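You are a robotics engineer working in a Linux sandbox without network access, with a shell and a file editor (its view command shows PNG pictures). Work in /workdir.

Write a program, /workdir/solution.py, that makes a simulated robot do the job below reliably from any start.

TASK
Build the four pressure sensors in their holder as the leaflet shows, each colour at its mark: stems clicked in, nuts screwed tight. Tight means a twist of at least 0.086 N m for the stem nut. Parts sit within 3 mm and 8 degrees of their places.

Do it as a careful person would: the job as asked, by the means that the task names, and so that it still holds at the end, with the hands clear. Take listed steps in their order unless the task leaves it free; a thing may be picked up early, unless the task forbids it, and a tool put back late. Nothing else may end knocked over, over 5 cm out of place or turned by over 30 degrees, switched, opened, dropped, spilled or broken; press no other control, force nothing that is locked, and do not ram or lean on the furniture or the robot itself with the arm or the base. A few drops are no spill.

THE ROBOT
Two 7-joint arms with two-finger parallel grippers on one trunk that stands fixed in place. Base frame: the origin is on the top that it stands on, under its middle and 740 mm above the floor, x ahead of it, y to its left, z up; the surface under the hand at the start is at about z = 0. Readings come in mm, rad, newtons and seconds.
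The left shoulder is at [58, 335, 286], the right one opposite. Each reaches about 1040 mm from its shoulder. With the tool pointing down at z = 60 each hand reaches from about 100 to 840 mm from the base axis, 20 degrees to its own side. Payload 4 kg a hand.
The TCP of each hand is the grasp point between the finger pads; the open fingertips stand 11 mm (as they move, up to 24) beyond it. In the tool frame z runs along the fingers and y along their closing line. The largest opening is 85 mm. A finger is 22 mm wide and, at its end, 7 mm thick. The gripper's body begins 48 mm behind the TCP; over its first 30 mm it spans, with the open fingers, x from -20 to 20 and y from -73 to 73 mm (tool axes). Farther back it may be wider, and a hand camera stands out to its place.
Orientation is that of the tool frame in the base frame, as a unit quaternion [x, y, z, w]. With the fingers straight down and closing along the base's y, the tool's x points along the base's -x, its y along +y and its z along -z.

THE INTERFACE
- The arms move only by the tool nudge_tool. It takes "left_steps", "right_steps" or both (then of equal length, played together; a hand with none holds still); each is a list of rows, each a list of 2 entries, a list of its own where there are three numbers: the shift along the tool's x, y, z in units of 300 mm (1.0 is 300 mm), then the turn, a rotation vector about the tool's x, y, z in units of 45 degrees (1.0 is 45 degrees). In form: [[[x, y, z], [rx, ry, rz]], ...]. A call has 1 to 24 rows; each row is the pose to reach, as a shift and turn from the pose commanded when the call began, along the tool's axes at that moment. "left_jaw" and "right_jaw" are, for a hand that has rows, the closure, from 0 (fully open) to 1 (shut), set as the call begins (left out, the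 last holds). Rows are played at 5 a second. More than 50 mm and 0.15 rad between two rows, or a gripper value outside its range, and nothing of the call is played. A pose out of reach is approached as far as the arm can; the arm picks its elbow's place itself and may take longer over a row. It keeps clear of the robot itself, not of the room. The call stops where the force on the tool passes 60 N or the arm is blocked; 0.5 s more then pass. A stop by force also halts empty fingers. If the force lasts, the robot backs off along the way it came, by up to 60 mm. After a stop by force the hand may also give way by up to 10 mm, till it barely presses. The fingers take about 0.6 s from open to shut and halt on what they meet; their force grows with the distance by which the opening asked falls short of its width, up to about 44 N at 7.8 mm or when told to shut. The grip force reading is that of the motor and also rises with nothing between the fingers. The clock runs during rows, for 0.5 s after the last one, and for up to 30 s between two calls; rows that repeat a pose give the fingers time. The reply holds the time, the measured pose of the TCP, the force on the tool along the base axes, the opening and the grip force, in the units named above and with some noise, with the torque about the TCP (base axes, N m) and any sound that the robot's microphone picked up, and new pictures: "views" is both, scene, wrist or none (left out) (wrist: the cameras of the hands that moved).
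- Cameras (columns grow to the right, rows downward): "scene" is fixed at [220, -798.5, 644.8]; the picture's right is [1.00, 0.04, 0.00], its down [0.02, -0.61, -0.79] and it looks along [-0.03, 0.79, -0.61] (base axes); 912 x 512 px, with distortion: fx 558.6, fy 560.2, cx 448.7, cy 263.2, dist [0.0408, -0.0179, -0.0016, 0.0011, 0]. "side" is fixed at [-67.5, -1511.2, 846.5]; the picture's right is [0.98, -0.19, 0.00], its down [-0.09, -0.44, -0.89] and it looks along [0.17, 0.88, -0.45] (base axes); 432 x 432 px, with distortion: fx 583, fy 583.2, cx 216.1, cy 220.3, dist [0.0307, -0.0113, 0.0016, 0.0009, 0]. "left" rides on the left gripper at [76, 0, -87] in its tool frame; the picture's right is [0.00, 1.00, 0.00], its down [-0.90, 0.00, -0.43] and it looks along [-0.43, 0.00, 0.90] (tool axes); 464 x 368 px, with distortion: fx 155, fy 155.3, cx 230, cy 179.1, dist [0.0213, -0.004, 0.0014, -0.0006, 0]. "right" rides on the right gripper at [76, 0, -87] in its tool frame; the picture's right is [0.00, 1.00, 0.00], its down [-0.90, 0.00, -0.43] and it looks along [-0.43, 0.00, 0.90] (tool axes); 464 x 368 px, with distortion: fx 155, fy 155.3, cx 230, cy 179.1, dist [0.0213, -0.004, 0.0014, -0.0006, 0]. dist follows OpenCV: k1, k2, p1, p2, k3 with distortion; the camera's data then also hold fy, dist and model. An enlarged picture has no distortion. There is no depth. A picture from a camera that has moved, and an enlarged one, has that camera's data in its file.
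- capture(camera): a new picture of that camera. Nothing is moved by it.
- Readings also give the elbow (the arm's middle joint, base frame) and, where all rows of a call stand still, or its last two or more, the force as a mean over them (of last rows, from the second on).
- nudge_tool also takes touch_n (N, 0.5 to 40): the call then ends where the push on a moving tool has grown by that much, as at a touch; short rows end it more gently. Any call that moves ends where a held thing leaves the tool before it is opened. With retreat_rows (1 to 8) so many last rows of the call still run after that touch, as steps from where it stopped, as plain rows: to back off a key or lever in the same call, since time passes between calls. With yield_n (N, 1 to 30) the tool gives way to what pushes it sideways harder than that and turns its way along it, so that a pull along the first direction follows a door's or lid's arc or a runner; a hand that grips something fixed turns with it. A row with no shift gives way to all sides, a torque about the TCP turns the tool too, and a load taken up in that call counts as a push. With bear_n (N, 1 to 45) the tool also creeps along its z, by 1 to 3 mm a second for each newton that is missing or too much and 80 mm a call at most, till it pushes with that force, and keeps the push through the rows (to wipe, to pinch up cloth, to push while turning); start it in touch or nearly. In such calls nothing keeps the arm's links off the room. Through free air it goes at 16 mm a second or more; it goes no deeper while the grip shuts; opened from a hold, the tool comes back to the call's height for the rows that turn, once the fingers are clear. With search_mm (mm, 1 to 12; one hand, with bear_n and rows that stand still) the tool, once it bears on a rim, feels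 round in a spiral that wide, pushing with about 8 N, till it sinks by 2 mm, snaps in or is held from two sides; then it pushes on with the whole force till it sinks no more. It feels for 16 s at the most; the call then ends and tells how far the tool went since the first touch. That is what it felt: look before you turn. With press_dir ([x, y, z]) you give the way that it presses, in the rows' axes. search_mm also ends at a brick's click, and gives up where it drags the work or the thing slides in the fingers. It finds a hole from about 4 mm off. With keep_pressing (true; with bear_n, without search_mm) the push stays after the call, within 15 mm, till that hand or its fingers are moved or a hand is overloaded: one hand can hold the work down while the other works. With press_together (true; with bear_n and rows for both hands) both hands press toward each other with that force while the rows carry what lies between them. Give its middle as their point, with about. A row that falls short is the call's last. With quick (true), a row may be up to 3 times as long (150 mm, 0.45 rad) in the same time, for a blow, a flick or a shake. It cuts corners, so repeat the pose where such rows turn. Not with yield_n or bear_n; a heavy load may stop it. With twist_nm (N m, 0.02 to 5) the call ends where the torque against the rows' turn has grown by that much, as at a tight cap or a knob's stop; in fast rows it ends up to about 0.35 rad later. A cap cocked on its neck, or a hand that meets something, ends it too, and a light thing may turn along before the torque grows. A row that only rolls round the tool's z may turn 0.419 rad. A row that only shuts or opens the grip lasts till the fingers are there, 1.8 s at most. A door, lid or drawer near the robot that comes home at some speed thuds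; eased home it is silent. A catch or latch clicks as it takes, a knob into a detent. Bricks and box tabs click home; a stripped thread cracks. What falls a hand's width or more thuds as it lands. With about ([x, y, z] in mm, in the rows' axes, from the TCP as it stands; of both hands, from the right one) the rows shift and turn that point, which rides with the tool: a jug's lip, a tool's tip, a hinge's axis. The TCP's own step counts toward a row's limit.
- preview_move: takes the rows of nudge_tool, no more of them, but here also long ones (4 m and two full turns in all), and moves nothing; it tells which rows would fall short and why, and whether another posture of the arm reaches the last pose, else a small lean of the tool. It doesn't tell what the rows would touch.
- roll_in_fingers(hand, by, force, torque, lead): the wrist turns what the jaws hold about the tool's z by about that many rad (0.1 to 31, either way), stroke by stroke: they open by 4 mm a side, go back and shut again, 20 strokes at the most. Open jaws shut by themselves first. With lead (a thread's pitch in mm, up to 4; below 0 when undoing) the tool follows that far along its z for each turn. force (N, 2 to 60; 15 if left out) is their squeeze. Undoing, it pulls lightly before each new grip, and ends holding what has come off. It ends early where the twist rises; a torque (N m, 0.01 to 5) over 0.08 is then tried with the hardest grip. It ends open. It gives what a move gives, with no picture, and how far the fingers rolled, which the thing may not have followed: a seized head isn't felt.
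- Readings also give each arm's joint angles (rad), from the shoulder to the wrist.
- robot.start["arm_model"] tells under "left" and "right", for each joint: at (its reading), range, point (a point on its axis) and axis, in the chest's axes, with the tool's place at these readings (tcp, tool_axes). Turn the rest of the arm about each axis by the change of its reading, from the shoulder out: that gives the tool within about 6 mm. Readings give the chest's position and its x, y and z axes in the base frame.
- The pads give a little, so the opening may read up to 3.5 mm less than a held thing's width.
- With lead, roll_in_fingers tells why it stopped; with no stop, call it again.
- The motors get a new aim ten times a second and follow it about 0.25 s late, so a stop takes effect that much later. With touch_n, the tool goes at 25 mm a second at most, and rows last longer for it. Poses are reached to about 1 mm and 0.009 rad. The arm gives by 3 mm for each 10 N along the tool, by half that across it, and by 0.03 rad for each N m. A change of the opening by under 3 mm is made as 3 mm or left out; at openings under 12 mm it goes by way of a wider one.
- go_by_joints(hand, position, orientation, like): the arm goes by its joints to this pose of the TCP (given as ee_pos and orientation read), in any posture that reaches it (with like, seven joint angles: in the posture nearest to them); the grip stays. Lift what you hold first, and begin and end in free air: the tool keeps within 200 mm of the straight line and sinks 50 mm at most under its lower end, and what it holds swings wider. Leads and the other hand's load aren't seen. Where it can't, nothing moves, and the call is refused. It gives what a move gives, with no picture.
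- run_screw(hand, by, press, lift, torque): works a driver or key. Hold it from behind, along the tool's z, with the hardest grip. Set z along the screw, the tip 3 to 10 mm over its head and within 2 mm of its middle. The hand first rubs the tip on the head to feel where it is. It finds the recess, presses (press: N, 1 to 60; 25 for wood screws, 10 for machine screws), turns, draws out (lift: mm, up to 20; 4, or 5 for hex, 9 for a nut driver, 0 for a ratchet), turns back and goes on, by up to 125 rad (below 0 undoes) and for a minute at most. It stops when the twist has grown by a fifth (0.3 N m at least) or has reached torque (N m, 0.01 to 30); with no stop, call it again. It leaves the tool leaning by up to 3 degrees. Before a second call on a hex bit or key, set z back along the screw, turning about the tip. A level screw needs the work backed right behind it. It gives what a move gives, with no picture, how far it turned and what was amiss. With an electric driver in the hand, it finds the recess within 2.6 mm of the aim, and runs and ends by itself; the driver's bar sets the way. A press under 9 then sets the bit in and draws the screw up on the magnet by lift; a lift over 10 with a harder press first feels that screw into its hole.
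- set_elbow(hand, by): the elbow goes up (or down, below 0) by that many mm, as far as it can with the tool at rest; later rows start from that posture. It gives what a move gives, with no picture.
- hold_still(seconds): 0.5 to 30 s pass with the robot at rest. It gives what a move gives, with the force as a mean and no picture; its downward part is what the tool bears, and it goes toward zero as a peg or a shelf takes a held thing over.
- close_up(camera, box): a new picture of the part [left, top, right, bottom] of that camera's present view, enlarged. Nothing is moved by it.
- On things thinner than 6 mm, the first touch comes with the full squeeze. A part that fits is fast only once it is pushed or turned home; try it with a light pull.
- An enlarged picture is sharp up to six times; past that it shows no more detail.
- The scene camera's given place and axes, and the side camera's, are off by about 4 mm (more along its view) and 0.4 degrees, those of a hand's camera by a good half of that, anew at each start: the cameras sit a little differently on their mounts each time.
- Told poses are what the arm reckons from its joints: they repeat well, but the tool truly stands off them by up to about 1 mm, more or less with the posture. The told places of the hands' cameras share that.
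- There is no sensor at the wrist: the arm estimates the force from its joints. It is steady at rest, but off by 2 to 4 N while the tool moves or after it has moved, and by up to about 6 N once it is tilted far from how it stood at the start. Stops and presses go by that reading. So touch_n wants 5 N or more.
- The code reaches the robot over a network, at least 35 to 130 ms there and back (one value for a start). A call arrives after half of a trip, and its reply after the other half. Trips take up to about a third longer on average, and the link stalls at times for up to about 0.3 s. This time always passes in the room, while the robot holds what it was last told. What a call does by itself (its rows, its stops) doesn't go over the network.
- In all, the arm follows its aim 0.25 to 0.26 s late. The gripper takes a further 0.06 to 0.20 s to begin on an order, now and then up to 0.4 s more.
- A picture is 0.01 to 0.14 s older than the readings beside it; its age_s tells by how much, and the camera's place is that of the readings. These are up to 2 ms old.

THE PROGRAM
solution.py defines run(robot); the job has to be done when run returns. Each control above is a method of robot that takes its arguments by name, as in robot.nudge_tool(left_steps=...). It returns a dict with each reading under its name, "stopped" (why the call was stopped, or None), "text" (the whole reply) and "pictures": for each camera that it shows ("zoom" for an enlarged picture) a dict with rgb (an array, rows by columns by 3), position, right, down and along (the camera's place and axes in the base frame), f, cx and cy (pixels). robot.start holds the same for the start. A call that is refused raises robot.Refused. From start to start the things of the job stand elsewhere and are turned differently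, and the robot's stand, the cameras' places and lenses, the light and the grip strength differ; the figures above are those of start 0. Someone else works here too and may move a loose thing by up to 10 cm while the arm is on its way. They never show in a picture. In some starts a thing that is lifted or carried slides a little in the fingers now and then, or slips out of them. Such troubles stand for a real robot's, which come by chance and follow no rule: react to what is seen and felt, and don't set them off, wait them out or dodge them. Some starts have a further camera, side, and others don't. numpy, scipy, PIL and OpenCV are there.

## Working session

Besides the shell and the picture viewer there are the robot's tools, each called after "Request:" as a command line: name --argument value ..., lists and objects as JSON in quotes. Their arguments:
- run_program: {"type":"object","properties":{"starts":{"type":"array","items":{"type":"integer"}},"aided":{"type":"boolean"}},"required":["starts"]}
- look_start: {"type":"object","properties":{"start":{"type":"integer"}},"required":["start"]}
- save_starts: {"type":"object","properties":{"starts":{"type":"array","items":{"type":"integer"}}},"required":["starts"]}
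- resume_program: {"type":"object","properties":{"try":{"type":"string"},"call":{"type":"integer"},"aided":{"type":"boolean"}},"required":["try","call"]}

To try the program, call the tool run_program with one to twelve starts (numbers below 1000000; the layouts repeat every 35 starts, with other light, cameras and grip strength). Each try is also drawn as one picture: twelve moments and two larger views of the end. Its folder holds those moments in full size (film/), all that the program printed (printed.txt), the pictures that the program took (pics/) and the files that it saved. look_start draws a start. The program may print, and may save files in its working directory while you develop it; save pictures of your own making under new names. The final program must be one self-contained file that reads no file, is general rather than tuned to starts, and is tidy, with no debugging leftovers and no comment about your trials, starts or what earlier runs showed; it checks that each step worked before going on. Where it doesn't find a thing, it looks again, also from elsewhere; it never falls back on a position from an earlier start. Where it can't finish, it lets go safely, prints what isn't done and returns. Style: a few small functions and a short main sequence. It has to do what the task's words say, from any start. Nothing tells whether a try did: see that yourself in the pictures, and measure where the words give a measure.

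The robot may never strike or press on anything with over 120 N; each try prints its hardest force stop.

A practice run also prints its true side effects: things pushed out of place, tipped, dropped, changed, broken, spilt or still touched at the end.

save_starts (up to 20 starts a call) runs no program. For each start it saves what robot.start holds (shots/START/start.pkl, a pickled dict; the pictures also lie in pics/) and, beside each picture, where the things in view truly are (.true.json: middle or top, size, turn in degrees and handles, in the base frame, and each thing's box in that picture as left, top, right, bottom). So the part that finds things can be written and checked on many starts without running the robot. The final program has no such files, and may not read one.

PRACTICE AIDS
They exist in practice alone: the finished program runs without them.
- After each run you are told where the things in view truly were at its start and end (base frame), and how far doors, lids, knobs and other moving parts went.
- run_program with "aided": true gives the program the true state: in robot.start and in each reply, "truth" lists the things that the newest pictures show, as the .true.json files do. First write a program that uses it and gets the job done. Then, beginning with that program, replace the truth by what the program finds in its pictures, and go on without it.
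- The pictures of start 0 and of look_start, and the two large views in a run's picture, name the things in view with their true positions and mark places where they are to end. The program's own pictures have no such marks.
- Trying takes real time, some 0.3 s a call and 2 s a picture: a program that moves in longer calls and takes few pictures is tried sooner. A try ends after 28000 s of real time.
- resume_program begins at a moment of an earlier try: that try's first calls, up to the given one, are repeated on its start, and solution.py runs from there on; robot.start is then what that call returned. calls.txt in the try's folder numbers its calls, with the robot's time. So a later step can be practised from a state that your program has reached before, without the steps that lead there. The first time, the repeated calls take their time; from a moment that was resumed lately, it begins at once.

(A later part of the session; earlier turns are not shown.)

Request:
run_program --starts '[95,64,65,66,67,68,69,36,41,43,46,47]'

```text
start 95: the program ran to its end; ended at 2027 s after 810 calls; force stops 0; side effects: none; picture: runs/030_start95/film.png
truly, at the start (base frame, mm): wheel sensor middle [193.0, -39.0, 9.0], turned 28.0 degrees; rubber grommet middle [345.0, 146.0, 5.0], turned -135.0 degrees; wheel sensor middle [167.0, 120.0, 9.0], turned -178.0 degrees; rubber grommet middle [311.0, 75.0, 5.0], turned 78.0 degrees; wheel sensor middle [419.0, 158.0, 9.0], turned 90.0 degrees; rubber grommet middle [70.0, -29.0, 5.0], turned -90.0 degrees; wheel sensor middle [183.0, 198.0, 9.0], turned -98.0 degrees; rubber grommet middle [92.0, -222.0, 5.0], turned 147.0 degrees; sensor stem middle [342.0, -491.0, 6.0], turned -48.0 degrees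; stem nut middle [201.0, -337.0, 11.0], turned -12.0 degrees; sensor stem middle [262.0, -565.0, 6.0], turned -52.0 degrees; stem nut middle [162.0, -418.0, 11.0], turned -103.0 degrees; sensor stem middle [242.0, -282.0, 14.0], turned -175.0 degrees; stem nut middle [194.0, -486.0, 11.0], turned 1.0 degrees; sensor stem middle [290.0, -438.0, 34.0], turned -80.0 degrees; stem nut middle [142.0, -292.0, 11.0], turned 137.0 degrees
truly, at the end (base frame, mm): wheel sensor middle [280.0, -25.0, 17.0], turned 91.0 degrees; rubber grommet middle [280.0, -235.0, 33.0], turned -156.0 degrees; wheel sensor middle [280.0, -95.0, 17.0], turned 91.0 degrees; rubber grommet middle [280.0, -165.0, 33.0], turned 49.0 degrees; wheel sensor middle [280.0, -165.0, 17.0], turned 90.0 degrees; rubber grommet middle [281.0, -25.0, 33.0], turned -35.0 degrees; wheel sensor middle [280.0, -235.0, 17.0], turned -89.0 degrees; rubber grommet middle [280.0, -95.0, 33.0], turned -165.0 degrees; sensor stem middle [280.0, -25.0, 43.0], turned 16.0 degrees; stem nut middle [280.0, -25.0, 48.0], turned -18.0 degrees; sensor stem middle [280.0, -95.0, 43.0], turned 4.0 degrees; stem nut middle [280.0, -95.0, 48.0], turned -125.0 degrees; sensor stem middle [280.0, -165.0, 43.0], turned -13.0 degrees; stem nut middle [280.0, -165.0, 48.0], turned -8.0 degrees; sensor stem middle [280.0, -235.0, 43.0], turned -147.0 degrees; stem nut middle [280.0, -235.0, 48.0], turned 115.0 degrees
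not done: nothing
calls 810 sim 2027 real 1885 cpu 60 {'find_part': 17, 'reach_for': 16, 'pick': 17, 'build_in': 39}

start 64: the program ran to its end; ended at 1949 s after 744 calls; force stops 0; side effects: none; picture: runs/030_start64/film.png
truly, at the start (base frame, mm): wheel sensor middle [276.0, -41.0, 9.0], turned 145.0 degrees; rubber grommet middle [303.0, 196.0, 5.0], turned 37.0 degrees; wheel sensor middle [124.0, 15.0, 9.0], turned -132.0 degrees; rubber grommet middle [191.0, -269.0, 5.0], turned -90.0 degrees; wheel sensor middle [333.0, 114.0, 9.0], turned 139.0 degrees; rubber grommet middle [165.0, -231.0, 5.0], turned -84.0 degrees; wheel sensor middle [222.0, 79.0, 9.0], turned -4.0 degrees; rubber grommet middle [146.0, -78.0, 5.0], turned -68.0 degrees; sensor stem middle [456.0, -425.0, 6.0], turned -32.0 degrees; stem nut middle [273.0, -383.0, 11.0], turned 116.0 degrees; sensor stem middle [405.0, -494.0, 6.0], turned -39.0 degrees; stem nut middle [303.0, -318.0, 11.0], turned -96.0 degrees; sensor stem middle [434.0, -354.0, 6.0], turned 92.0 degrees; stem nut middle [286.0, -422.0, 11.0], turned 179.0 degrees; sensor stem middle [340.0, -393.0, 6.0], turned -16.0 degrees; stem nut middle [280.0, -185.0, 11.0], turned 99.0 degrees
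truly, at the end (base frame, mm): wheel sensor middle [380.0, -25.0, 17.0], turned 91.0 degrees; rubber grommet middle [380.0, -236.0, 33.0], turned 1.0 degrees; wheel sensor middle [380.0, -95.0, 17.0], turned -90.0 degrees; rubber grommet middle [381.0, -165.0, 33.0], turned -71.0 degrees; wheel sensor middle [380.0, -165.0, 17.0], turned 91.0 degrees; rubber grommet middle [380.0, -95.0, 33.0], turned -53.0 degrees; wheel sensor middle [380.0, -235.0, 17.0], turned -89.0 degrees; rubber grommet middle [381.0, -24.0, 33.0], turned -43.0 degrees; sensor stem middle [380.0, -25.0, 43.0], turned 137.0 degrees; stem nut middle [380.0, -25.0, 48.0], turned -107.0 degrees; sensor stem middle [380.0, -95.0, 43.0], turned -178.0 degrees; stem nut middle [380.0, -95.0, 48.0], turned -36.0 degrees; sensor stem middle [380.0, -165.0, 43.0], turned -165.0 degrees; stem nut middle [380.0, -165.0, 48.0], turned -170.0 degrees; sensor stem middle [380.0, -235.0, 43.0], turned 121.0 degrees; stem nut middle [380.0, -235.0, 48.0], turned 84.0 degrees
not done: nothing
calls 744 sim 1949 real 1834 cpu 60 {'find_part': 17, 'build_in': 30}

start 65: the program ran to its end; ended at 1886 s after 699 calls; force stops 0; side effects: none; picture: runs/030_start65/film.png
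truly, at the start (base frame, mm): wheel sensor middle [217.0, 8.0, 9.0], turned 105.0 degrees; rubber grommet middle [223.0, -115.0, 5.0], turned 82.0 degrees; wheel sensor middle [151.0, 250.0, 9.0], turned -119.0 degrees; rubber grommet middle [180.0, -219.0, 5.0], turned 165.0 degrees; wheel sensor middle [361.0, 229.0, 9.0], turned 144.0 degrees; rubber grommet middle [237.0, -377.0, 5.0], turned -142.0 degrees; wheel sensor middle [152.0, 314.0, 9.0], turned -83.0 degrees; rubber grommet middle [170.0, -364.0, 5.0], turned -61.0 degrees; sensor stem middle [374.0, -365.0, 6.0], turned 13.0 degrees; stem nut middle [162.0, -278.0, 11.0], turned -98.0 degrees; sensor stem middle [286.0, -472.0, 6.0], turned -13.0 degrees; stem nut middle [108.0, -260.0, 11.0], turned 93.0 degrees; sensor stem middle [292.0, -217.0, 10.0], turned -123.0 degrees; stem nut middle [231.0, -459.0, 11.0], turned 104.0 degrees; sensor stem middle [290.0, -295.0, 6.0], turned -11.0 degrees; stem nut middle [167.0, -179.0, 11.0], turned -124.0 degrees
truly, at the end (base frame, mm): wheel sensor middle [330.0, 75.0, 17.0], turned 91.0 degrees; rubber grommet middle [331.0, -65.0, 33.0], turned 102.0 degrees; wheel sensor middle [330.0, 5.0, 17.0], turned 91.0 degrees; rubber grommet middle [330.0, 5.0, 33.0], turned -165.0 degrees; wheel sensor middle [330.0, -65.0, 17.0], turned 91.0 degrees; rubber grommet middle [330.0, -135.0, 33.0], turned 145.0 degrees; wheel sensor middle [330.0, -135.0, 17.0], turned 91.0 degrees; rubber grommet middle [330.0, 75.0, 33.0], turned -135.0 degrees; sensor stem middle [330.0, 75.0, 43.0], turned -179.0 degrees; stem nut middle [330.0, 75.0, 48.0], turned 147.0 degrees; sensor stem middle [330.0, 5.0, 43.0], turned -133.0 degrees; stem nut middle [330.0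, 5.0, 48.0], turned 100.0 degrees; sensor stem middle [330.0, -65.0, 43.0], turned -92.0 degrees; stem nut middle [330.0, -65.0, 48.0], turned -169.0 degrees; sensor stem middle [330.0, -135.0, 43.0], turned -164.0 degrees; stem nut middle [330.0, -135.0, 48.0], turned -49.0 degrees
not done: nothing
calls 699 sim 1886 real 1902 cpu 80 {'find_part': 40, 'build_in': 31}

start 66: the program ran to its end; ended at 2121 s after 832 calls; force stops 0; side effects: none; picture: runs/030_start66/film.png
truly, at the start (base frame, mm): wheel sensor middle [152.0, -2.0, 9.0], turned 145.0 degrees; rubber grommet middle [126.0, -147.0, 5.0], turned -124.0 degrees; wheel sensor middle [225.0, 223.0, 9.0], turned 159.0 degrees; rubber grommet middle [120.0, -282.0, 5.0], turned 28.0 degrees; wheel sensor middle [374.0, 65.0, 9.0], turned 112.0 degrees; rubber grommet middle [379.0, 128.0, 5.0], turned 14.0 degrees; wheel sensor middle [197.0, 76.0, 9.0], turned 135.0 degrees; rubber grommet middle [87.0, 54.0, 5.0], turned 87.0 degrees; sensor stem middle [367.0, -438.0, 6.0], turned -31.0 degrees; stem nut middle [163.0, -290.0, 11.0], turned -63.0 degrees; sensor stem middle [352.0, -576.0, 6.0], turned -97.0 degrees; stem nut middle [174.0, -415.0, 11.0], turned -116.0 degrees; sensor stem middle [228.0, -382.0, 6.0], turned -30.0 degrees; stem nut middle [158.0, -484.0, 11.0], turned -146.0 degrees; sensor stem middle [390.0, -393.0, 6.0], turned 22.0 degrees; stem nut middle [87.0, -204.0, 11.0], turned -76.0 degrees
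truly, at the end (base frame, mm): wheel sensor middle [280.0, -25.0, 17.0], turned 91.0 degrees; rubber grommet middle [280.0, -166.0, 33.0], turned 65.0 degrees; wheel sensor middle [280.0, -95.0, 17.0], turned 91.0 degrees; rubber grommet middle [280.0, -95.0, 33.0], turned 1.0 degrees; wheel sensor middle [280.0, -165.0, 17.0], turned 91.0 degrees; rubber grommet middle [281.0, -235.0, 33.0], turned -164.0 degrees; wheel sensor middle [280.0, -235.0, 17.0], turned 91.0 degrees; rubber grommet middle [281.0, -26.0, 33.0], turned 73.0 degrees; sensor stem middle [280.0, -25.0, 43.0], turned 133.0 degrees; stem nut middle [280.0, -25.0, 48.0], turned -109.0 degrees; sensor stem middle [280.0, -95.0, 43.0], turned -29.0 degrees; stem nut middle [280.0, -95.0, 48.0], turned -169.0 degrees; sensor stem middle [280.0, -165.0, 43.0], turned 166.0 degrees; stem nut middle [280.0, -165.0, 48.0], turned 129.0 degrees; sensor stem middle [280.0, -235.0, 43.0], turned 61.0 degrees; stem nut middle [280.0, -235.0, 48.0], turned -80.0 degrees
not done: nothing
calls 832 sim 2121 real 1913 cpu 64 {'reach_for': 21, 'pick': 22, 'build_in': 46}

start 67: the program ran to its end; ended at 1942 s after 735 calls; force stops 0; side effects: none; picture: runs/030_start67/film.png
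truly, at the start (base frame, mm): wheel sensor middle [141.0, -47.0, 9.0], turned 175.0 degrees; rubber grommet middle [287.0, -238.0, 5.0], turned -155.0 degrees; wheel sensor middle [292.0, 61.0, 9.0], turned 113.0 degrees; rubber grommet middle [447.0, -233.0, 5.0], turned -29.0 degrees; wheel sensor middle [459.0, 22.0, 9.0], turned 31.0 degrees; rubber grommet middle [216.0, -265.0, 5.0], turned 25.0 degrees; wheel sensor middle [404.0, 130.0, 9.0], turned 163.0 degrees; rubber grommet middle [434.0, -89.0, 5.0], turned 62.0 degrees; sensor stem middle [403.0, -442.0, 6.0], turned 174.0 degrees; stem nut middle [233.0, -336.0, 11.0], turned 53.0 degrees; sensor stem middle [427.0, -524.0, 6.0], turned 49.0 degrees; stem nut middle [212.0, -390.0, 11.0], turned -90.0 degrees; sensor stem middle [442.0, -363.0, 6.0], turned -9.0 degrees; stem nut middle [292.0, -348.0, 11.0], turned -133.0 degrees; sensor stem middle [428.0, -423.0, 34.0], turned -71.0 degrees; stem nut middle [237.0, -220.0, 11.0], turned -24.0 degrees
truly, at the end (base frame, mm): wheel sensor middle [381.0, -25.0, 17.0], turned -90.0 degrees; rubber grommet middle [381.0, -95.0, 33.0], turned -125.0 degrees; wheel sensor middle [380.0, -95.0, 17.0], turned 91.0 degrees; rubber grommet middle [380.0, -235.0, 33.0], turned -23.0 degrees; wheel sensor middle [380.0, -165.0, 17.0], turned 91.0 degrees; rubber grommet middle [381.0, -26.0, 33.0], turned 166.0 degrees; wheel sensor middle [380.0, -235.0, 17.0], turned 90.0 degrees; rubber grommet middle [381.0, -165.0, 33.0], turned 63.0 degrees; sensor stem middle [381.0, -25.0, 43.0], turned 136.0 degrees; stem nut middle [381.0, -25.0, 48.0], turned 41.0 degrees; sensor stem middle [380.0, -95.0, 43.0], turned -149.0 degrees; stem nut middle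 [380.0, -95.0, 48.0], turned -169.0 degrees; sensor stem middle [380.0, -165.0, 43.0], turned 163.0 degrees; stem nut middle [380.0, -165.0, 48.0], turned 134.0 degrees; sensor stem middle [380.0, -235.0, 43.0], turned -38.0 degrees; stem nut middle [380.0, -235.0, 48.0], turned -37.0 degrees
not done: nothing
calls 735 sim 1942 real 1881 cpu 77 {'find_part': 35, 'pick': 16, 'build_in': 34}

start 68: the program ran to its end; ended at 1785 s after 675 calls; force stops 0; side effects: none; picture: runs/030_start68/film.png
truly, at the start (base frame, mm): wheel sensor middle [426.0, -72.0, 9.0], turned 22.0 degrees; rubber grommet middle [533.0, -97.0, 5.0], turned -77.0 degrees; wheel sensor middle [302.0, -208.0, 9.0], turned 29.0 degrees; rubber grommet middle [411.0, 95.0, 5.0], turned 110.0 degrees; wheel sensor middle [310.0, -2.0, 9.0], turned -89.0 degrees; rubber grommet middle [485.0, -46.0, 5.0], turned 92.0 degrees; wheel sensor middle [265.0, -60.0, 9.0], turned -92.0 degrees; rubber grommet middle [559.0, 136.0, 5.0], turned -159.0 degrees; sensor stem middle [845.0, 20.0, 34.0], turned 0.0 degrees; stem nut middle [636.0, -126.0, 11.0], turned -86.0 degrees; sensor stem middle [929.0, 63.0, 6.0], turned 86.0 degrees; stem nut middle [825.0, -182.0, 11.0], turned -117.0 degrees; sensor stem middle [732.0, 66.0, 6.0], turned 94.0 degrees; stem nut middle [870.0, -91.0, 11.0], turned -16.0 degrees; sensor stem middle [796.0, 74.0, 6.0], turned 74.0 degrees; stem nut middle [685.0, -91.0, 11.0], turned 52.0 degrees
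truly, at the end (base frame, mm): wheel sensor middle [425.0, 30.0, 17.0], turned 1.0 degrees; rubber grommet middle [566.0, 30.0, 33.0], turned -64.0 degrees; wheel sensor middle [495.0, 30.0, 17.0], turned 1.0 degrees; rubber grommet middle [425.0, 30.0, 33.0], turned 70.0 degrees; wheel sensor middle [565.0, 30.0, 17.0], turned 0.0 degrees; rubber grommet middle [495.0, 30.0, 33.0], turned 95.0 degrees; wheel sensor middle [635.0, 30.0, 17.0], turned 1.0 degrees; rubber grommet middle [636.0, 29.0, 33.0], turned -163.0 degrees; sensor stem middle [425.0, 30.0, 43.0], turned -131.0 degrees; stem nut middle [425.0, 30.0, 48.0], turned -79.0 degrees; sensor stem middle [495.0, 30.0, 43.0], turned -103.0 degrees; stem nut middle [495.0, 30.0, 48.0], turned -90.0 degrees; sensor stem middle [565.0, 30.0, 43.0], turned -130.0 degrees; stem nut middle [565.0, 30.0, 48.0], turned 86.0 degrees; sensor stem middle [635.0, 30.0, 43.0], turned -103.0 degrees; stem nut middle [635.0, 30.0, 48.0], turned 25.0 degrees
not done: nothing
calls 675 sim 1785 real 1781 cpu 70 {'find_part': 33, 'pick': 15, 'build_in': 30}

start 69: the program ran to its end; ended at 1961 s after 770 calls; force stops 0; side effects: none; picture: runs/030_start69/film.png
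truly, at the start (base frame, mm): wheel sensor middle [111.0, 58.0, 9.0], turned 111.0 degrees; rubber grommet middle [186.0, 55.0, 5.0], turned 93.0 degrees; wheel sensor middle [176.0, 215.0, 9.0], turned -147.0 degrees; rubber grommet middle [454.0, 22.0, 5.0], turned -151.0 degrees; wheel sensor middle [273.0, 34.0, 9.0], turned -136.0 degrees; rubber grommet middle [394.0, 198.0, 5.0], turned 148.0 degrees; wheel sensor middle [259.0, 305.0, 9.0], turned 120.0 degrees; rubber grommet middle [148.0, -59.0, 5.0], turned -115.0 degrees; sensor stem middle [370.0, -395.0, 34.0], turned -90.0 degrees; stem nut middle [442.0, -384.0, 11.0], turned -178.0 degrees; sensor stem middle [434.0, -499.0, 6.0], turned -8.0 degrees; stem nut middle [182.0, -277.0, 11.0], turned -2.0 degrees; sensor stem middle [468.0, -270.0, 6.0], turned -64.0 degrees; stem nut middle [309.0, -354.0, 11.0], turned 150.0 degrees; sensor stem middle [408.0, -322.0, 6.0], turned 49.0 degrees; stem nut middle [266.0, -304.0, 11.0], turned -25.0 degrees
truly, at the end (base frame, mm): wheel sensor middle [380.0, 25.0, 17.0], turned 91.0 degrees; rubber grommet middle [380.0, -44.0, 33.0], turned 60.0 degrees; wheel sensor middle [381.0, -45.0, 17.0], turned 90.0 degrees; rubber grommet middle [381.0, -186.0, 33.0], turned -166.0 degrees; wheel sensor middle [380.0, -115.0, 17.0], turned -89.0 degrees; rubber grommet middle [380.0, -115.0, 33.0], turned 121.0 degrees; wheel sensor middle [380.0, -186.0, 17.0], turned 90.0 degrees; rubber grommet middle [380.0, 25.0, 33.0], turned -82.0 degrees; sensor stem middle [380.0, 25.0, 43.0], turned -26.0 degrees; stem nut middle [380.0, 25.0, 48.0], turned -157.0 degrees; sensor stem middle [381.0, -45.0, 43.0], turned -45.0 degrees; stem nut middle [381.0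, -45.0, 48.0], turned 44.0 degrees; sensor stem middle [380.0, -115.0, 43.0], turned -149.0 degrees; stem nut middle [380.0, -115.0, 48.0], turned 71.0 degrees; sensor stem middle [380.0, -186.0, 43.0], turned -165.0 degrees; stem nut middle [380.0, -186.0, 48.0], turned 58.0 degrees
not done: nothing
calls 770 sim 1961 real 1888 cpu 60 {'pick': 15, 'build_in': 38}

start 36: the program ran to its end; ended at 1844 s after 691 calls; force stops 0; side effects: none; picture: runs/030_start36/film.png
truly, at the start (base frame, mm): wheel sensor middle [363.0, 218.0, 9.0], turned 131.0 degrees; rubber grommet middle [228.0, -122.0, 5.0], turned 26.0 degrees; wheel sensor middle [268.0, 245.0, 9.0], turned 28.0 degrees; rubber grommet middle [512.0, 47.0, 5.0], turned -162.0 degrees; wheel sensor middle [450.0, 119.0, 9.0], turned 22.0 degrees; rubber grommet middle [138.0, 33.0, 5.0], turned 92.0 degrees; wheel sensor middle [439.0, 252.0, 9.0], turned 10.0 degrees; rubber grommet middle [457.0, -305.0, 5.0], turned 141.0 degrees; sensor stem middle [406.0, -354.0, 6.0], turned 171.0 degrees; stem nut middle [149.0, -185.0, 11.0], turned 101.0 degrees; sensor stem middle [345.0, -417.0, 6.0], turned -92.0 degrees; stem nut middle [272.0, -309.0, 11.0], turned -137.0 degrees; sensor stem middle [468.0, -233.0, 6.0], turned -30.0 degrees; stem nut middle [366.0, -479.0, 11.0], turned 169.0 degrees; sensor stem middle [454.0, -264.0, 6.0], turned 177.0 degrees; stem nut middle [200.0, -170.0, 11.0], turned 19.0 degrees
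truly, at the end (base frame, mm): wheel sensor middle [380.0, 125.0, 17.0], turned 91.0 degrees; rubber grommet middle [381.0, 54.0, 33.0], turned 53.0 degrees; wheel sensor middle [380.0, 55.0, 17.0], turned 89.0 degrees; rubber grommet middle [380.0, -85.0, 33.0], turned -167.0 degrees; wheel sensor middle [380.0, -15.0, 17.0], turned 90.0 degrees; rubber grommet middle [379.0, 125.0, 33.0], turned 136.0 degrees; wheel sensor middle [380.0, -85.0, 17.0], turned -89.0 degrees; rubber grommet middle [380.0, -14.0, 33.0], turned -179.0 degrees; sensor stem middle [380.0, 125.0, 43.0], turned -73.0 degrees; stem nut middle [380.0, 125.0, 48.0], turned 176.0 degrees; sensor stem middle [380.0, 55.0, 43.0], turned 135.0 degrees; stem nut middle [380.0, 55.0, 48.0], turned -161.0 degrees; sensor stem middle [380.0, -15.0, 43.0], turned -59.0 degrees; stem nut middle [380.0, -15.0, 48.0], turned -139.0 degrees; sensor stem middle [380.0, -85.0, 43.0], turned -59.0 degrees; stem nut middle [380.0, -85.0, 48.0], turned 42.0 degrees
not done: nothing
calls 691 sim 1844 real 1811 cpu 59 {'find_part': 28, 'build_in': 22}

start 41: the program ran to its end; ended at 2024 s after 757 calls; force stops 0; side effects: none; picture: runs/030_start41/film.png
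truly, at the start (base frame, mm): wheel sensor middle [248.0, 260.0, 9.0], turned 99.0 degrees; rubber grommet middle [206.0, -72.0, 5.0], turned -78.0 degrees; wheel sensor middle [155.0, 422.0, 9.0], turned -94.0 degrees; rubber grommet middle [136.0, 106.0, 5.0], turned 140.0 degrees; wheel sensor middle [228.0, 324.0, 9.0], turned -68.0 degrees; rubber grommet middle [60.0, -81.0, 5.0], turned 98.0 degrees; wheel sensor middle [336.0, 443.0, 9.0], turned -12.0 degrees; rubber grommet middle [72.0, 202.0, 5.0], turned 144.0 degrees; sensor stem middle [305.0, -281.0, 34.0], turned -119.0 degrees; stem nut middle [90.0, -132.0, 11.0], turned 42.0 degrees; sensor stem middle [221.0, -307.0, 6.0], turned -107.0 degrees; stem nut middle [154.0, -167.0, 11.0], turned -126.0 degrees; sensor stem middle [322.0, -188.0, 6.0], turned -40.0 degrees; stem nut middle [136.0, -313.0, 11.0], turned 12.0 degrees; sensor stem middle [225.0, -227.0, 6.0], turned 11.0 degrees; stem nut middle [160.0, -5.0, 11.0], turned -31.0 degrees
truly, at the end (base frame, mm): wheel sensor middle [280.0, 175.0, 17.0], turned 91.0 degrees; rubber grommet middle [280.0, -35.0, 33.0], turned -63.0 degrees; wheel sensor middle [280.0, 105.0, 17.0], turned 91.0 degrees; rubber grommet middle [280.0, 35.0, 33.0], turned 119.0 degrees; wheel sensor middle [280.0, 35.0, 17.0], turned 91.0 degrees; rubber grommet middle [280.0, 175.0, 33.0], turned 141.0 degrees; wheel sensor middle [280.0, -35.0, 17.0], turned -89.0 degrees; rubber grommet middle [281.0, 105.0, 33.0], turned 123.0 degrees; sensor stem middle [280.0, 175.0, 43.0], turned 1.0 degrees; stem nut middle [280.0, 175.0, 48.0], turned 162.0 degrees; sensor stem middle [280.0, 105.0, 43.0], turned 180.0 degrees; stem nut middle [280.0, 105.0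, 48.0], turned -108.0 degrees; sensor stem middle [280.0, 35.0, 43.0], turned -23.0 degrees; stem nut middle [280.0, 35.0, 48.0], turned -79.0 degrees; sensor stem middle [280.0, -35.0, 43.0], turned -44.0 degrees; stem nut middle [280.0, -35.0, 48.0], turned -35.0 degrees
not done: nothing
calls 757 sim 2024 real 1942 cpu 95 {'find_part': 17, 'reach_for': 53, 'pick': 54, 'build_in': 73}

start 43: the program ran to its end; ended at 1884 s after 705 calls; force stops 0; side effects: none; picture: runs/030_start43/film.png
truly, at the start (base frame, mm): wheel sensor middle [247.0, 181.0, 9.0], turned -174.0 degrees; rubber grommet middle [401.0, 134.0, 5.0], turned -68.0 degrees; wheel sensor middle [151.0, 149.0, 9.0], turned 124.0 degrees; rubber grommet middle [198.0, -106.0, 5.0], turned -1.0 degrees; wheel sensor middle [271.0, 92.0, 9.0], turned -173.0 degrees; rubber grommet middle [465.0, -233.0, 5.0], turned -92.0 degrees; wheel sensor middle [407.0, 210.0, 9.0], turned -108.0 degrees; rubber grommet middle [213.0, -22.0, 5.0], turned 124.0 degrees; sensor stem middle [405.0, -405.0, 6.0], turned -71.0 degrees; stem nut middle [196.0, -277.0, 11.0], turned -113.0 degrees; sensor stem middle [441.0, -451.0, 6.0], turned -41.0 degrees; stem nut middle [266.0, -249.0, 11.0], turned 12.0 degrees; sensor stem middle [269.0, -154.0, 6.0], turned 143.0 degrees; stem nut middle [272.0, -389.0, 11.0], turned -75.0 degrees; sensor stem middle [344.0, -337.0, 6.0], turned 5.0 degrees; stem nut middle [151.0, -250.0, 11.0], turned -1.0 degrees
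truly, at the end (base frame, mm): wheel sensor middle [380.0, 25.0, 17.0], turned 91.0 degrees; rubber grommet middle [381.0, -115.0, 33.0], turned -84.0 degrees; wheel sensor middle [380.0, -45.0, 17.0], turned 91.0 degrees; rubber grommet middle [381.0, 25.0, 33.0], turned 17.0 degrees; wheel sensor middle [380.0, -115.0, 17.0], turned 91.0 degrees; rubber grommet middle [381.0, -185.0, 33.0], turned -76.0 degrees; wheel sensor middle [380.0, -185.0, 17.0], turned -89.0 degrees; rubber grommet middle [381.0, -45.0, 33.0], turned 151.0 degrees; sensor stem middle [380.0, 25.0, 43.0], turned 76.0 degrees; stem nut middle [380.0, 25.0, 48.0], turned -6.0 degrees; sensor stem middle [380.0, -45.0, 43.0], turned -26.0 degrees; stem nut middle [380.0, -45.0, 48.0], turned 118.0 degrees; sensor stem middle [380.0, -115.0, 43.0], turned 41.0 degrees; stem nut middle [380.0, -115.0, 48.0], turned -140.0 degrees; sensor stem middle [380.0, -185.0, 43.0], turned 93.0 degrees; stem nut middle [380.0, -185.0, 48.0], turned 28.0 degrees
not done: nothing
calls 705 sim 1884 real 1904 cpu 79 {'find_part': 40, 'build_in': 29}

start 46: the program ran to its end; ended at 2373 s after 974 calls; force stops 0; side effects: none; picture: runs/030_start46/film.png
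truly, at the start (base frame, mm): wheel sensor middle [274.0, 138.0, 9.0], turned 125.0 degrees; rubber grommet middle [309.0, -26.0, 5.0], turned 35.0 degrees; wheel sensor middle [365.0, 145.0, 9.0], turned 50.0 degrees; rubber grommet middle [281.0, -97.0, 5.0], turned 73.0 degrees; wheel sensor middle [461.0, 44.0, 9.0], turned 122.0 degrees; rubber grommet middle [148.0, -350.0, 5.0], turned 23.0 degrees; wheel sensor middle [371.0, 296.0, 9.0], turned -101.0 degrees; rubber grommet middle [176.0, 114.0, 5.0], turned -127.0 degrees; sensor stem middle [441.0, -397.0, 6.0], turned 176.0 degrees; stem nut middle [294.0, -317.0, 11.0], turned 103.0 degrees; sensor stem middle [330.0, -447.0, 6.0], turned 1.0 degrees; stem nut middle [305.0, -364.0, 11.0], turned 55.0 degrees; sensor stem middle [428.0, -303.0, 34.0], turned -108.0 degrees; stem nut middle [229.0, -488.0, 11.0], turned 103.0 degrees; sensor stem middle [456.0, -361.0, 6.0], turned 23.0 degrees; stem nut middle [200.0, -155.0, 11.0], turned -99.0 degrees
truly, at the end (base frame, mm): wheel sensor middle [380.0, 25.0, 17.0], turned 91.0 degrees; rubber grommet middle [380.0, -185.0, 33.0], turned 37.0 degrees; wheel sensor middle [380.0, -45.0, 17.0], turned 91.0 degrees; rubber grommet middle [380.0, -114.0, 33.0], turned 71.0 degrees; wheel sensor middle [380.0, -115.0, 17.0], turned 90.0 degrees; rubber grommet middle [380.0, 25.0, 33.0], turned -19.0 degrees; wheel sensor middle [380.0, -185.0, 17.0], turned -89.0 degrees; rubber grommet middle [380.0, -45.0, 33.0], turned -164.0 degrees; sensor stem middle [380.0, 25.0, 43.0], turned 102.0 degrees; stem nut middle [380.0, 25.0, 48.0], turned 26.0 degrees; sensor stem middle [380.0, -45.0, 43.0], turned -45.0 degrees; stem nut middle [380.0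, -45.0, 48.0], turned -49.0 degrees; sensor stem middle [380.0, -115.0, 43.0], turned -78.0 degrees; stem nut middle [380.0, -115.0, 48.0], turned 58.0 degrees; sensor stem middle [380.0, -185.0, 43.0], turned 105.0 degrees; stem nut middle [380.0, -185.0, 48.0], turned -166.0 degrees
not done: nothing
calls 974 sim 2373 real 2286 cpu 313 {'find_part': 266, 'inspect': 136, 'build_in': 290}

start 47: the program ran to its end; ended at 1802 s after 664 calls; force stops 0; side effects: none; picture: runs/030_start47/film.png
truly, at the start (base frame, mm): wheel sensor middle [316.0, 201.0, 9.0], turned -29.0 degrees; rubber grommet middle [187.0, -11.0, 5.0], turned 48.0 degrees; wheel sensor middle [209.0, 271.0, 9.0], turned -130.0 degrees; rubber grommet middle [419.0, 211.0, 5.0], turned -20.0 degrees; wheel sensor middle [456.0, 114.0, 9.0], turned 44.0 degrees; rubber grommet middle [284.0, -349.0, 5.0], turned -171.0 degrees; wheel sensor middle [386.0, 310.0, 9.0], turned -75.0 degrees; rubber grommet middle [247.0, -213.0, 5.0], turned 67.0 degrees; sensor stem middle [413.0, -326.0, 34.0], turned -87.0 degrees; stem nut middle [163.0, -201.0, 11.0], turned 11.0 degrees; sensor stem middle [362.0, -458.0, 6.0], turned -46.0 degrees; stem nut middle [175.0, -307.0, 11.0], turned -138.0 degrees; sensor stem middle [450.0, -243.0, 6.0], turned -53.0 degrees; stem nut middle [299.0, -303.0, 11.0], turned -110.0 degrees; sensor stem middle [411.0, -276.0, 34.0], turned -87.0 degrees; stem nut middle [304.0, -136.0, 11.0], turned 2.0 degrees
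truly, at the end (base frame, mm): wheel sensor middle [380.0, 75.0, 17.0], turned -89.0 degrees; rubber grommet middle [380.0, 75.0, 33.0], turned 30.0 degrees; wheel sensor middle [380.0, 5.0, 17.0], turned -89.0 degrees; rubber grommet middle [380.0, -135.0, 33.0], turned -59.0 degrees; wheel sensor middle [380.0, -65.0, 17.0], turned 91.0 degrees; rubber grommet middle [379.0, -65.0, 33.0], turned -29.0 degrees; wheel sensor middle [380.0, -135.0, 17.0], turned -89.0 degrees; rubber grommet middle [379.0, 5.0, 33.0], turned 86.0 degrees; sensor stem middle [380.0, 75.0, 43.0], turned -29.0 degrees; stem nut middle [380.0, 75.0, 48.0], turned 25.0 degrees; sensor stem middle [380.0, 5.0, 43.0], turned -42.0 degrees; stem nut middle [380.0, 5.0, 48.0], turned 130.0 degrees; sensor stem middle [380.0, -65.0, 43.0], turned -149.0 degrees; stem nut middle [380.0, -65.0, 48.0], turned 18.0 degrees; sensor stem middle [380.0, -135.0, 43.0], turned -71.0 degrees; stem nut middle [380.0, -135.0, 48.0], turned 27.0 degrees
not done: nothing
calls 664 sim 1802 real 1777 cpu 58 {'find_part': 30, 'build_in': 19}
```

```bash
cd /workdir && for r in runs/030_*; do echo $r; grep PRINT $r/log.txt | grep -v "not done" | cut -c1-130; done; cat src/b_shapes.py
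```

```text
runs/030_start36
runs/030_start41
  94  132.4 PRINT red sensor: it is no longer there
 305  479.7 PRINT green sensor's stem: the fingers did not get hold of it
 321  514.1 PRINT green sensor's stem: the fingers did not get hold of it
 338  563.3 PRINT green sensor's stem: the fingers did not get hold of it
runs/030_start43
runs/030_start46
 389  589.6 PRINT red sensor's grommet: it is no longer there
 444  669.6 PRINT yellow sensor's grommet: the right arm fell short (out of reach)
 462  692.4 PRINT yellow sensor's grommet: it slipped out of the fingers
 569  915.9 PRINT yellow sensor's grommet: it is no longer there
 686 1160.5 PRINT yellow sensor's grommet: it is not to be seen
 696 1182.2 PRINT green sensor's grommet: its top is -5 mm off its height
 732 1236.7 PRINT blue sensor's grommet: its top is -5 mm off its height
runs/030_start47
runs/030_start64
 128  191.4 PRINT yellow sensor: it is no longer there
runs/030_start65
runs/030_start66
 580  947.0 PRINT red sensor's nut: it slipped out of the fingers
runs/030_start67
  93  127.8 PRINT red sensor: it is no longer there
 184  279.9 PRINT green sensor: the left arm fell short (out of reach)
runs/030_start68
 219  303.1 PRINT yellow sensor's stem: no hand can get at it
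 321  477.4 PRINT yellow sensor's stem: no hand can get at it
 334  509.3 PRINT yellow sensor's stem: no hand can get at it
runs/030_start69
 339  511.8 PRINT blue sensor's stem: it slipped out of the fingers
 415  634.1 PRINT yellow sensor's grommet: the fingers did not get hold of it
 618 1323.4 PRINT green sensor's nut: it slipped out of the fingers
runs/030_start95
 270  413.6 PRINT yellow sensor's stem: it slipped out of the fingers
 300  451.3 PRINT yellow sensor's stem: it slipped out of the fingers
 423  648.3 PRINT blue sensor's stem: it slipped out of the fingers


# ---------------------------------------------------------------- shapes

class Solid:
    """A convex piece of a thing; look names what sets it off from its background in a picture."""

    def __init__(self, *loops, look=None):
        self.corners, self.look = np.vstack(loops), look
        self.planes = np.unique(ConvexHull(self.corners).equations.round(5), axis=0).astype(np.float32)

    def distance(self, points):
        return (self.planes[:, :3] @ points.T + self.planes[:, 3:]).max(0)

    def hides(self, eye, points, slack):
        """Which lines of sight enter the solid more than slack before their points."""
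        rates = self.planes[:, :3] @ unit(points - eye).T + 1e-9
        crossings = -(self.planes[:, :3] @ eye + self.planes[:, 3])[:, None] / rates
        enter, leave = np.where(rates < 0, crossings, 0).max(0), np.where(rates > 0, crossings, np.inf).min(0)
        return enter < np.minimum(leave, norm(points - eye, axis=1) - slack)

    def rim(self, eye):
        """The corners on the contour, anticlockwise as the eye sees them."""
        rays = self.corners - eye
        ahead = unit(rays.mean(0))
        aside = unit(np.cross(ahead, rays[0] + 0.1))
        flat = rays @ np.stack([aside, np.cross(aside, ahead)], 1) / (rays @ ahead)[:, None]
        return self.corners[cv2.convexHull(np.float32(1000 * flat), returnPoints=False)[:, 0]]


def ring(radius, z, sides=18, x=0, y=0):
    angles = np.arange(sides) * 2 * np.pi / sides
    return np.stack([x + radius * np.cos(angles), y + radius * np.sin(angles), np.full(sides, z)], 1)


def oblong(length, width, z, x=0, y=0):
    return np.array([[x + a * length / 2, y + b * width / 2, z] for a, b in ((1, 1), (-1, 1), (-1, -1), (1, -1))])


def block(length, width, low, high, x=0, y=0, look=None):
    return Solid(oblong(length, width, low, x, y), oblong(length, width, high, x, y), look=look)


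def lathed(*profile, sides=18, look=None):
    return Solid(*[ring(radius, z, sides) for radius, z in profile], look=look)


@dataclass(eq=False)
class Shape:
    name: str
    solids: list
    prints: tuple = ()      # flat figures on it, each with its look
    grain: float = 2.0      # spacing of the points that trace its outline
    sides: int = 1          # in how many turns about its z it looks the same
    ends: int = 1           # 2 if it is the same upside down
    rests: tuple = ()       # ways to lie on a level support, the most useful first
    perches: tuple = ()     # unsteady ways in which it may come to stand
    holds: tuple = ()       # closing direction, middle, width, drawback and play across the pads of each way to grip it
    seat: float = 0.0       # height of its foot when built in
    mouth: float = 0.0      # height of its foot where it begins to go in
    berth: float = 0.0      # room that the arms leave round it

    def __post_init__(self):
        self.corners = np.vstack([solid.corners for solid in self.solids])
        self.middle = (self.corners.min(0) + self.corners.max(0)) / 2
        self.radius = norm(self.corners - self.middle, axis=1).max()
        self.height = self.corners[:, 2].max()
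        self.flip = frame(turn(X, np.pi), self.height * UP)
        self.symmetries = np.vstack([spins(self.sides), spins(self.sides) @ self.flip][:self.ends])


@dataclass(eq=False)
class Thing:
    shape: Shape
    pose: np.ndarray = None
    colour: str = "dark"
    lifted: bool = False

    @property
    def look(self):
        """Once it has been lifted, a metal part may lie on a paler thing of its own colour."""
        return f"deep {self.colour}" if self.lifted and self.shape in (STEM, NUT) else self.colour

    @property
    def middle(self):
        return carried(self.pose, self.shape.middle)[0]

    @property
    def corners(self):
        return carried(self.pose, self.shape.corners)

    def at(self, pose):
        return replace(self, pose=pose)

    def distance(self, points):
        inside = np.float32(local(self.pose, points))
        return np.min([solid.distance(inside) for solid in self.shape.solids], 0)


@dataclass(eq=False)
class Part(Thing):
    name: str = ""
    base: Thing = None          # what it is built on
    seat: np.ndarray = None     # its place on the base
    after: Thing = None         # the part that has to be in before it
    sightings: tuple = ()
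    placed: bool = False
    clicked: bool = False
    done: bool = False
    attempts: int = 0

    @property
    def goal(self):
        return self.base.pose @ self.seat


def hidden(eye, points, things):
    """Which of the points the things hide from the eye."""
    covered, rays = np.zeros(len(points), bool), unit(points - eye)
    for thing in things:
        offset = thing.middle - eye
        if thing.shape is not TABLE and (offset @ offset - (rays @ offset) ** 2 < thing.shape.radius ** 2).any():
            own_eye, own_points = local(thing.pose, eye), local(thing.pose, points)
            for solid in thing.shape.solids:
                covered |= solid.hides(own_eye, own_points, 1.5)
    return covered


def resting(middle, height, axis=X, degrees=0):
    """A pose with the point at that height of the shape's axis above the origin."""
    return frame(turn(axis, degrees * DEG), height * UP) @ frame(origin=-middle * UP)


COLOURS = ("red", "yellow", "green", "blue")
POCKETS = (-105, -35, 35, 105)
MARK_ROW = -49
BAR_HOLES = (-75, -25, 25, 75)
ROUND = 24
HEXAGON = 7.4 / np.cos(30 * DEG)
SLOPE = turn(X, 63 * DEG)

SENSOR = Shape(
    "sensor",
    [Solid(oblong(50, 20, 0), oblong(50, 20, 17), *[oblong(a, b, z) for a, b in ((56, 20), (50, 26)) for z in (3, 14)],
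           look="own")],
    prints=[(oblong(9.2, 18.4, 17, x), "plain") for x in (-18, 18)] + [(ring(4.8, 17), "dark")],
    grain=4, sides=2, seat=8, mouth=15,
    rests=[resting(8.5, 8.5), resting(8.5, 13, X, 90), resting(8.5, 8.5, X, 180), resting(8.5, 28, Y, 90)],
    holds=[(Y, (x, 0, z), 26, abs(x) / 20, 8) for x in (-14, 0, 14) for z in (6, 12)]
    + [(X, (0, 0, z), 56, 0.7, 8) for z in (6, 12)] + [(UP, (0, y, 8.5), 17, 1, 8) for y in (-4, 4)])
FACE = replace(SENSOR, solids=[Solid(SENSOR.corners)])       # only its labels and its hole
STEM = Shape(
    "stem",
    [lathed((3, 0), (4.45, 1.5), (4.45, 9), look="brass"), lathed((8, 9), (8, 12), look="own"),
     lathed((5, 12), (5, 39), (3.7, 41), look="own"), lathed((3.7, 41), (3.7, 54), look="own")],
    sides=ROUND, seat=16, mouth=25,
    rests=[resting(27, 6.4, Y, 96)], perches=[resting(27, 27), resting(27, 27, Y, 180)],
    holds=[(Y, (0, 0, z), width, drawback, 8)
           for z, width, drawback in ((10.5, 16, 2), (25, 10, 0), (33, 10, 0), (38, 10, 1), (48, 7.4, 2))]
    + [(turn(Y, -6 * DEG) @ turn(X, skew * DEG) @ end, (0, 0, 27), width, 1.5 + abs(skew) / 10, 8 - abs(skew) / 5)
       for skew, width in ((0, 54.4), (11, 54.4), (-11, 54.4), (22, 53), (-22, 53)) for end in (UP, -UP)])
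GROMMET = Shape(
    "grommet", [lathed((7.9, 0), (8.9, 1), (8.9, 8), (7.9, 9), look="rubber")],
    prints=[(ring(5.7, 8.3), "any"), (ring(5.7, 0.7)[::-1], "any")],
    sides=ROUND, ends=2, seat=28, mouth=70,
    rests=[resting(4.5, 4.5), resting(4.5, 8.9, X, 90)],
    holds=[(Y, (0, 0, 6), 17.8, 0, 6), (UP, (0, 0, 4.5), 9, 2, 8)])
NUT = Shape(
    "nut", [lathed((9, 0), (9, 2), look="own"), lathed((HEXAGON, 2), (HEXAGON, 20), (7.6, 21), sides=6, look="own")],
    grain=1.5, sides=6, seat=37, mouth=70,
    rests=[resting(10.5, 10.5), resting(10.5, 8.3, X, 95), resting(10.5, 10.5, X, 180)],
    holds=[(Y, (0, 0, 12), 14.8, 0, 8), (Y, (0, 0, 17), 14.8, 0.5, 8), (X, (0, 0, 12), 2 * HEXAGON, 4, 6),
           (X, (0, 0, 5), 18, 8, 6)])
HOLDER = Shape(
    "holder",
    [block(340, 106, 0, 8, y=-9), block(280, 72, 8, 15)]
    + [Solid(ring(5, 8, 6, x, y), ring(5, 11.5, 6, x, y)) for x in (-159, 159) for y in (34, -50)],
    prints=[(oblong(44, 20, 8.3, x, MARK_ROW), "vivid") for x in POCKETS], grain=4)
POCKET_RIMS = replace(HOLDER, prints=HOLDER.prints + [(oblong(27.2, 57, 15, x), "any") for x in POCKETS], grain=8)
MARK = Shape("mark", [block(44, 20, 0, 1)])
BAR = Shape("stem block", [block(200, 44, 0, 16, look="wood")],
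            prints=[(ring(4.8, 16, x=x), "dark") for x in BAR_HOLES], grain=8, sides=2)
CARTON = Shape("carton", [block(150, 120, 0, 80, look="light")], grain=15, sides=2, berth=12)
LEAFLET = Shape("leaflet", [Solid(oblong(420, 193, 0, y=96.5), oblong(420, 297, 0, y=148.5) @ SLOPE.T)],
                prints=[(oblong(420, 297, 1, y=148.5) @ SLOPE.T, "light"), (oblong(135, 43, 1, 125, 66) @ SLOPE.T, "dark")],
                grain=25, berth=8)
TABLE = Shape("table", [block(4000, 4000, -50, 0)])
TRUNK = Shape("trunk", [lathed((51, 0), (51, 60)), block(180, 48, 76, 96, x=-20), Solid(ring(18, 96), ring(18, 950, x=-180))],
              berth=8)
COLUMN = Shape("column", [lathed((47, 0), (47, 335))], berth=8)
HAND = Shape("idle hand", [lathed((80, -360), (80, 25))], berth=25)
UPPER_ARM = Shape("idle arm", [lathed((55, 0), (55, 470))], berth=20)
FIXTURES = [Thing(TABLE, frame()), Thing(TRUNK, frame())] + [Thing(COLUMN, frame(origin=(60, y, 0))) for y in (-330, 330)]


def fingertip(opening):
    """How far the fingertips stand beyond the TCP."""
    return np.sqrt(57.15 ** 2 - (opening / 2 - 6) ** 2) - 32.8


@lru_cache(None)
def gripper(opening):
    """The hand at that opening: the fingers as its camera sees them, and balls (centre, radius) that fill all of it."""
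    half, tip = opening / 2, fingertip(opening)
    finger = [(11, half, half + 7, tip - 40, tip, 1), (9, half + 7, half + 14, tip - 40, tip - 7, 2),
              (11, half + 7, half + 20, tip - 40, tip - 20, 4), (20, half + 2, half + 28, tip - 62, tip - 33, 8),
              (20, half / 2 + 4, max(half + 32, 66), -90, tip - 58, 12)]
    boxes = [((-x, min(side * a, side * b), back), (x, max(side * a, side * b), front), radius)
             for x, a, b, back, front, radius in finger for side in (-1, 1)] + [((-30, -38, -90), (30, 38, -48), 14)]
    fingers = Shape("hand", [Solid(grid(*zip(low, high))) for low, high, _ in boxes])
    boxes += [((-60, -18, -116), (103, 18, -74), 12), ((-40, -40, -140), (40, 40, -76), 20),
              ((20, -47, -175), (85, 47, -135), 14), ((-46, -46, -350), (46, 46, -120), 46)]
    balls = [grid(*[span(a + radius, b - radius, max(5, 1.3 * radius)) for a, b in zip(low, high)], [radius])
             for low, high, radius in boxes]
    return fingers, np.vstack(balls)


@lru_cache(None)
def grasps(shape, step):
    """The tool poses, in a part's frame, in which the pads can hold it, with the width and drawback of each."""
    found = []
    for (closing, middle, width, drawback, play), angle, aside, depth in product(
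            shape.holds, np.arange(0, 360, step) * DEG, span(-1, 1, 0.5), (2.5, 4.5, 6.5)):
        ahead = turn(closing, angle) @ unit(np.cross(closing, np.eye(3)[abs(closing).argmin()]))
        tool = frame(np.stack([np.cross(closing, ahead), closing, ahead], 1), middle)
        tool = tool @ frame(origin=(aside * play, 0, depth - fingertip(width)))
        corners = (local(tool, shape.corners)[:, None] + grid([-1, 1], [0], [-1, 1])).reshape(-1, 3)
        if Thing(gripper(width)[0], frame()).distance(corners).min() > -0.3:
            found.append((tool, width, drawback + 0.8 * aside ** 2 + 3 / depth))
    return [np.array(column) for column in zip(*found)]
```

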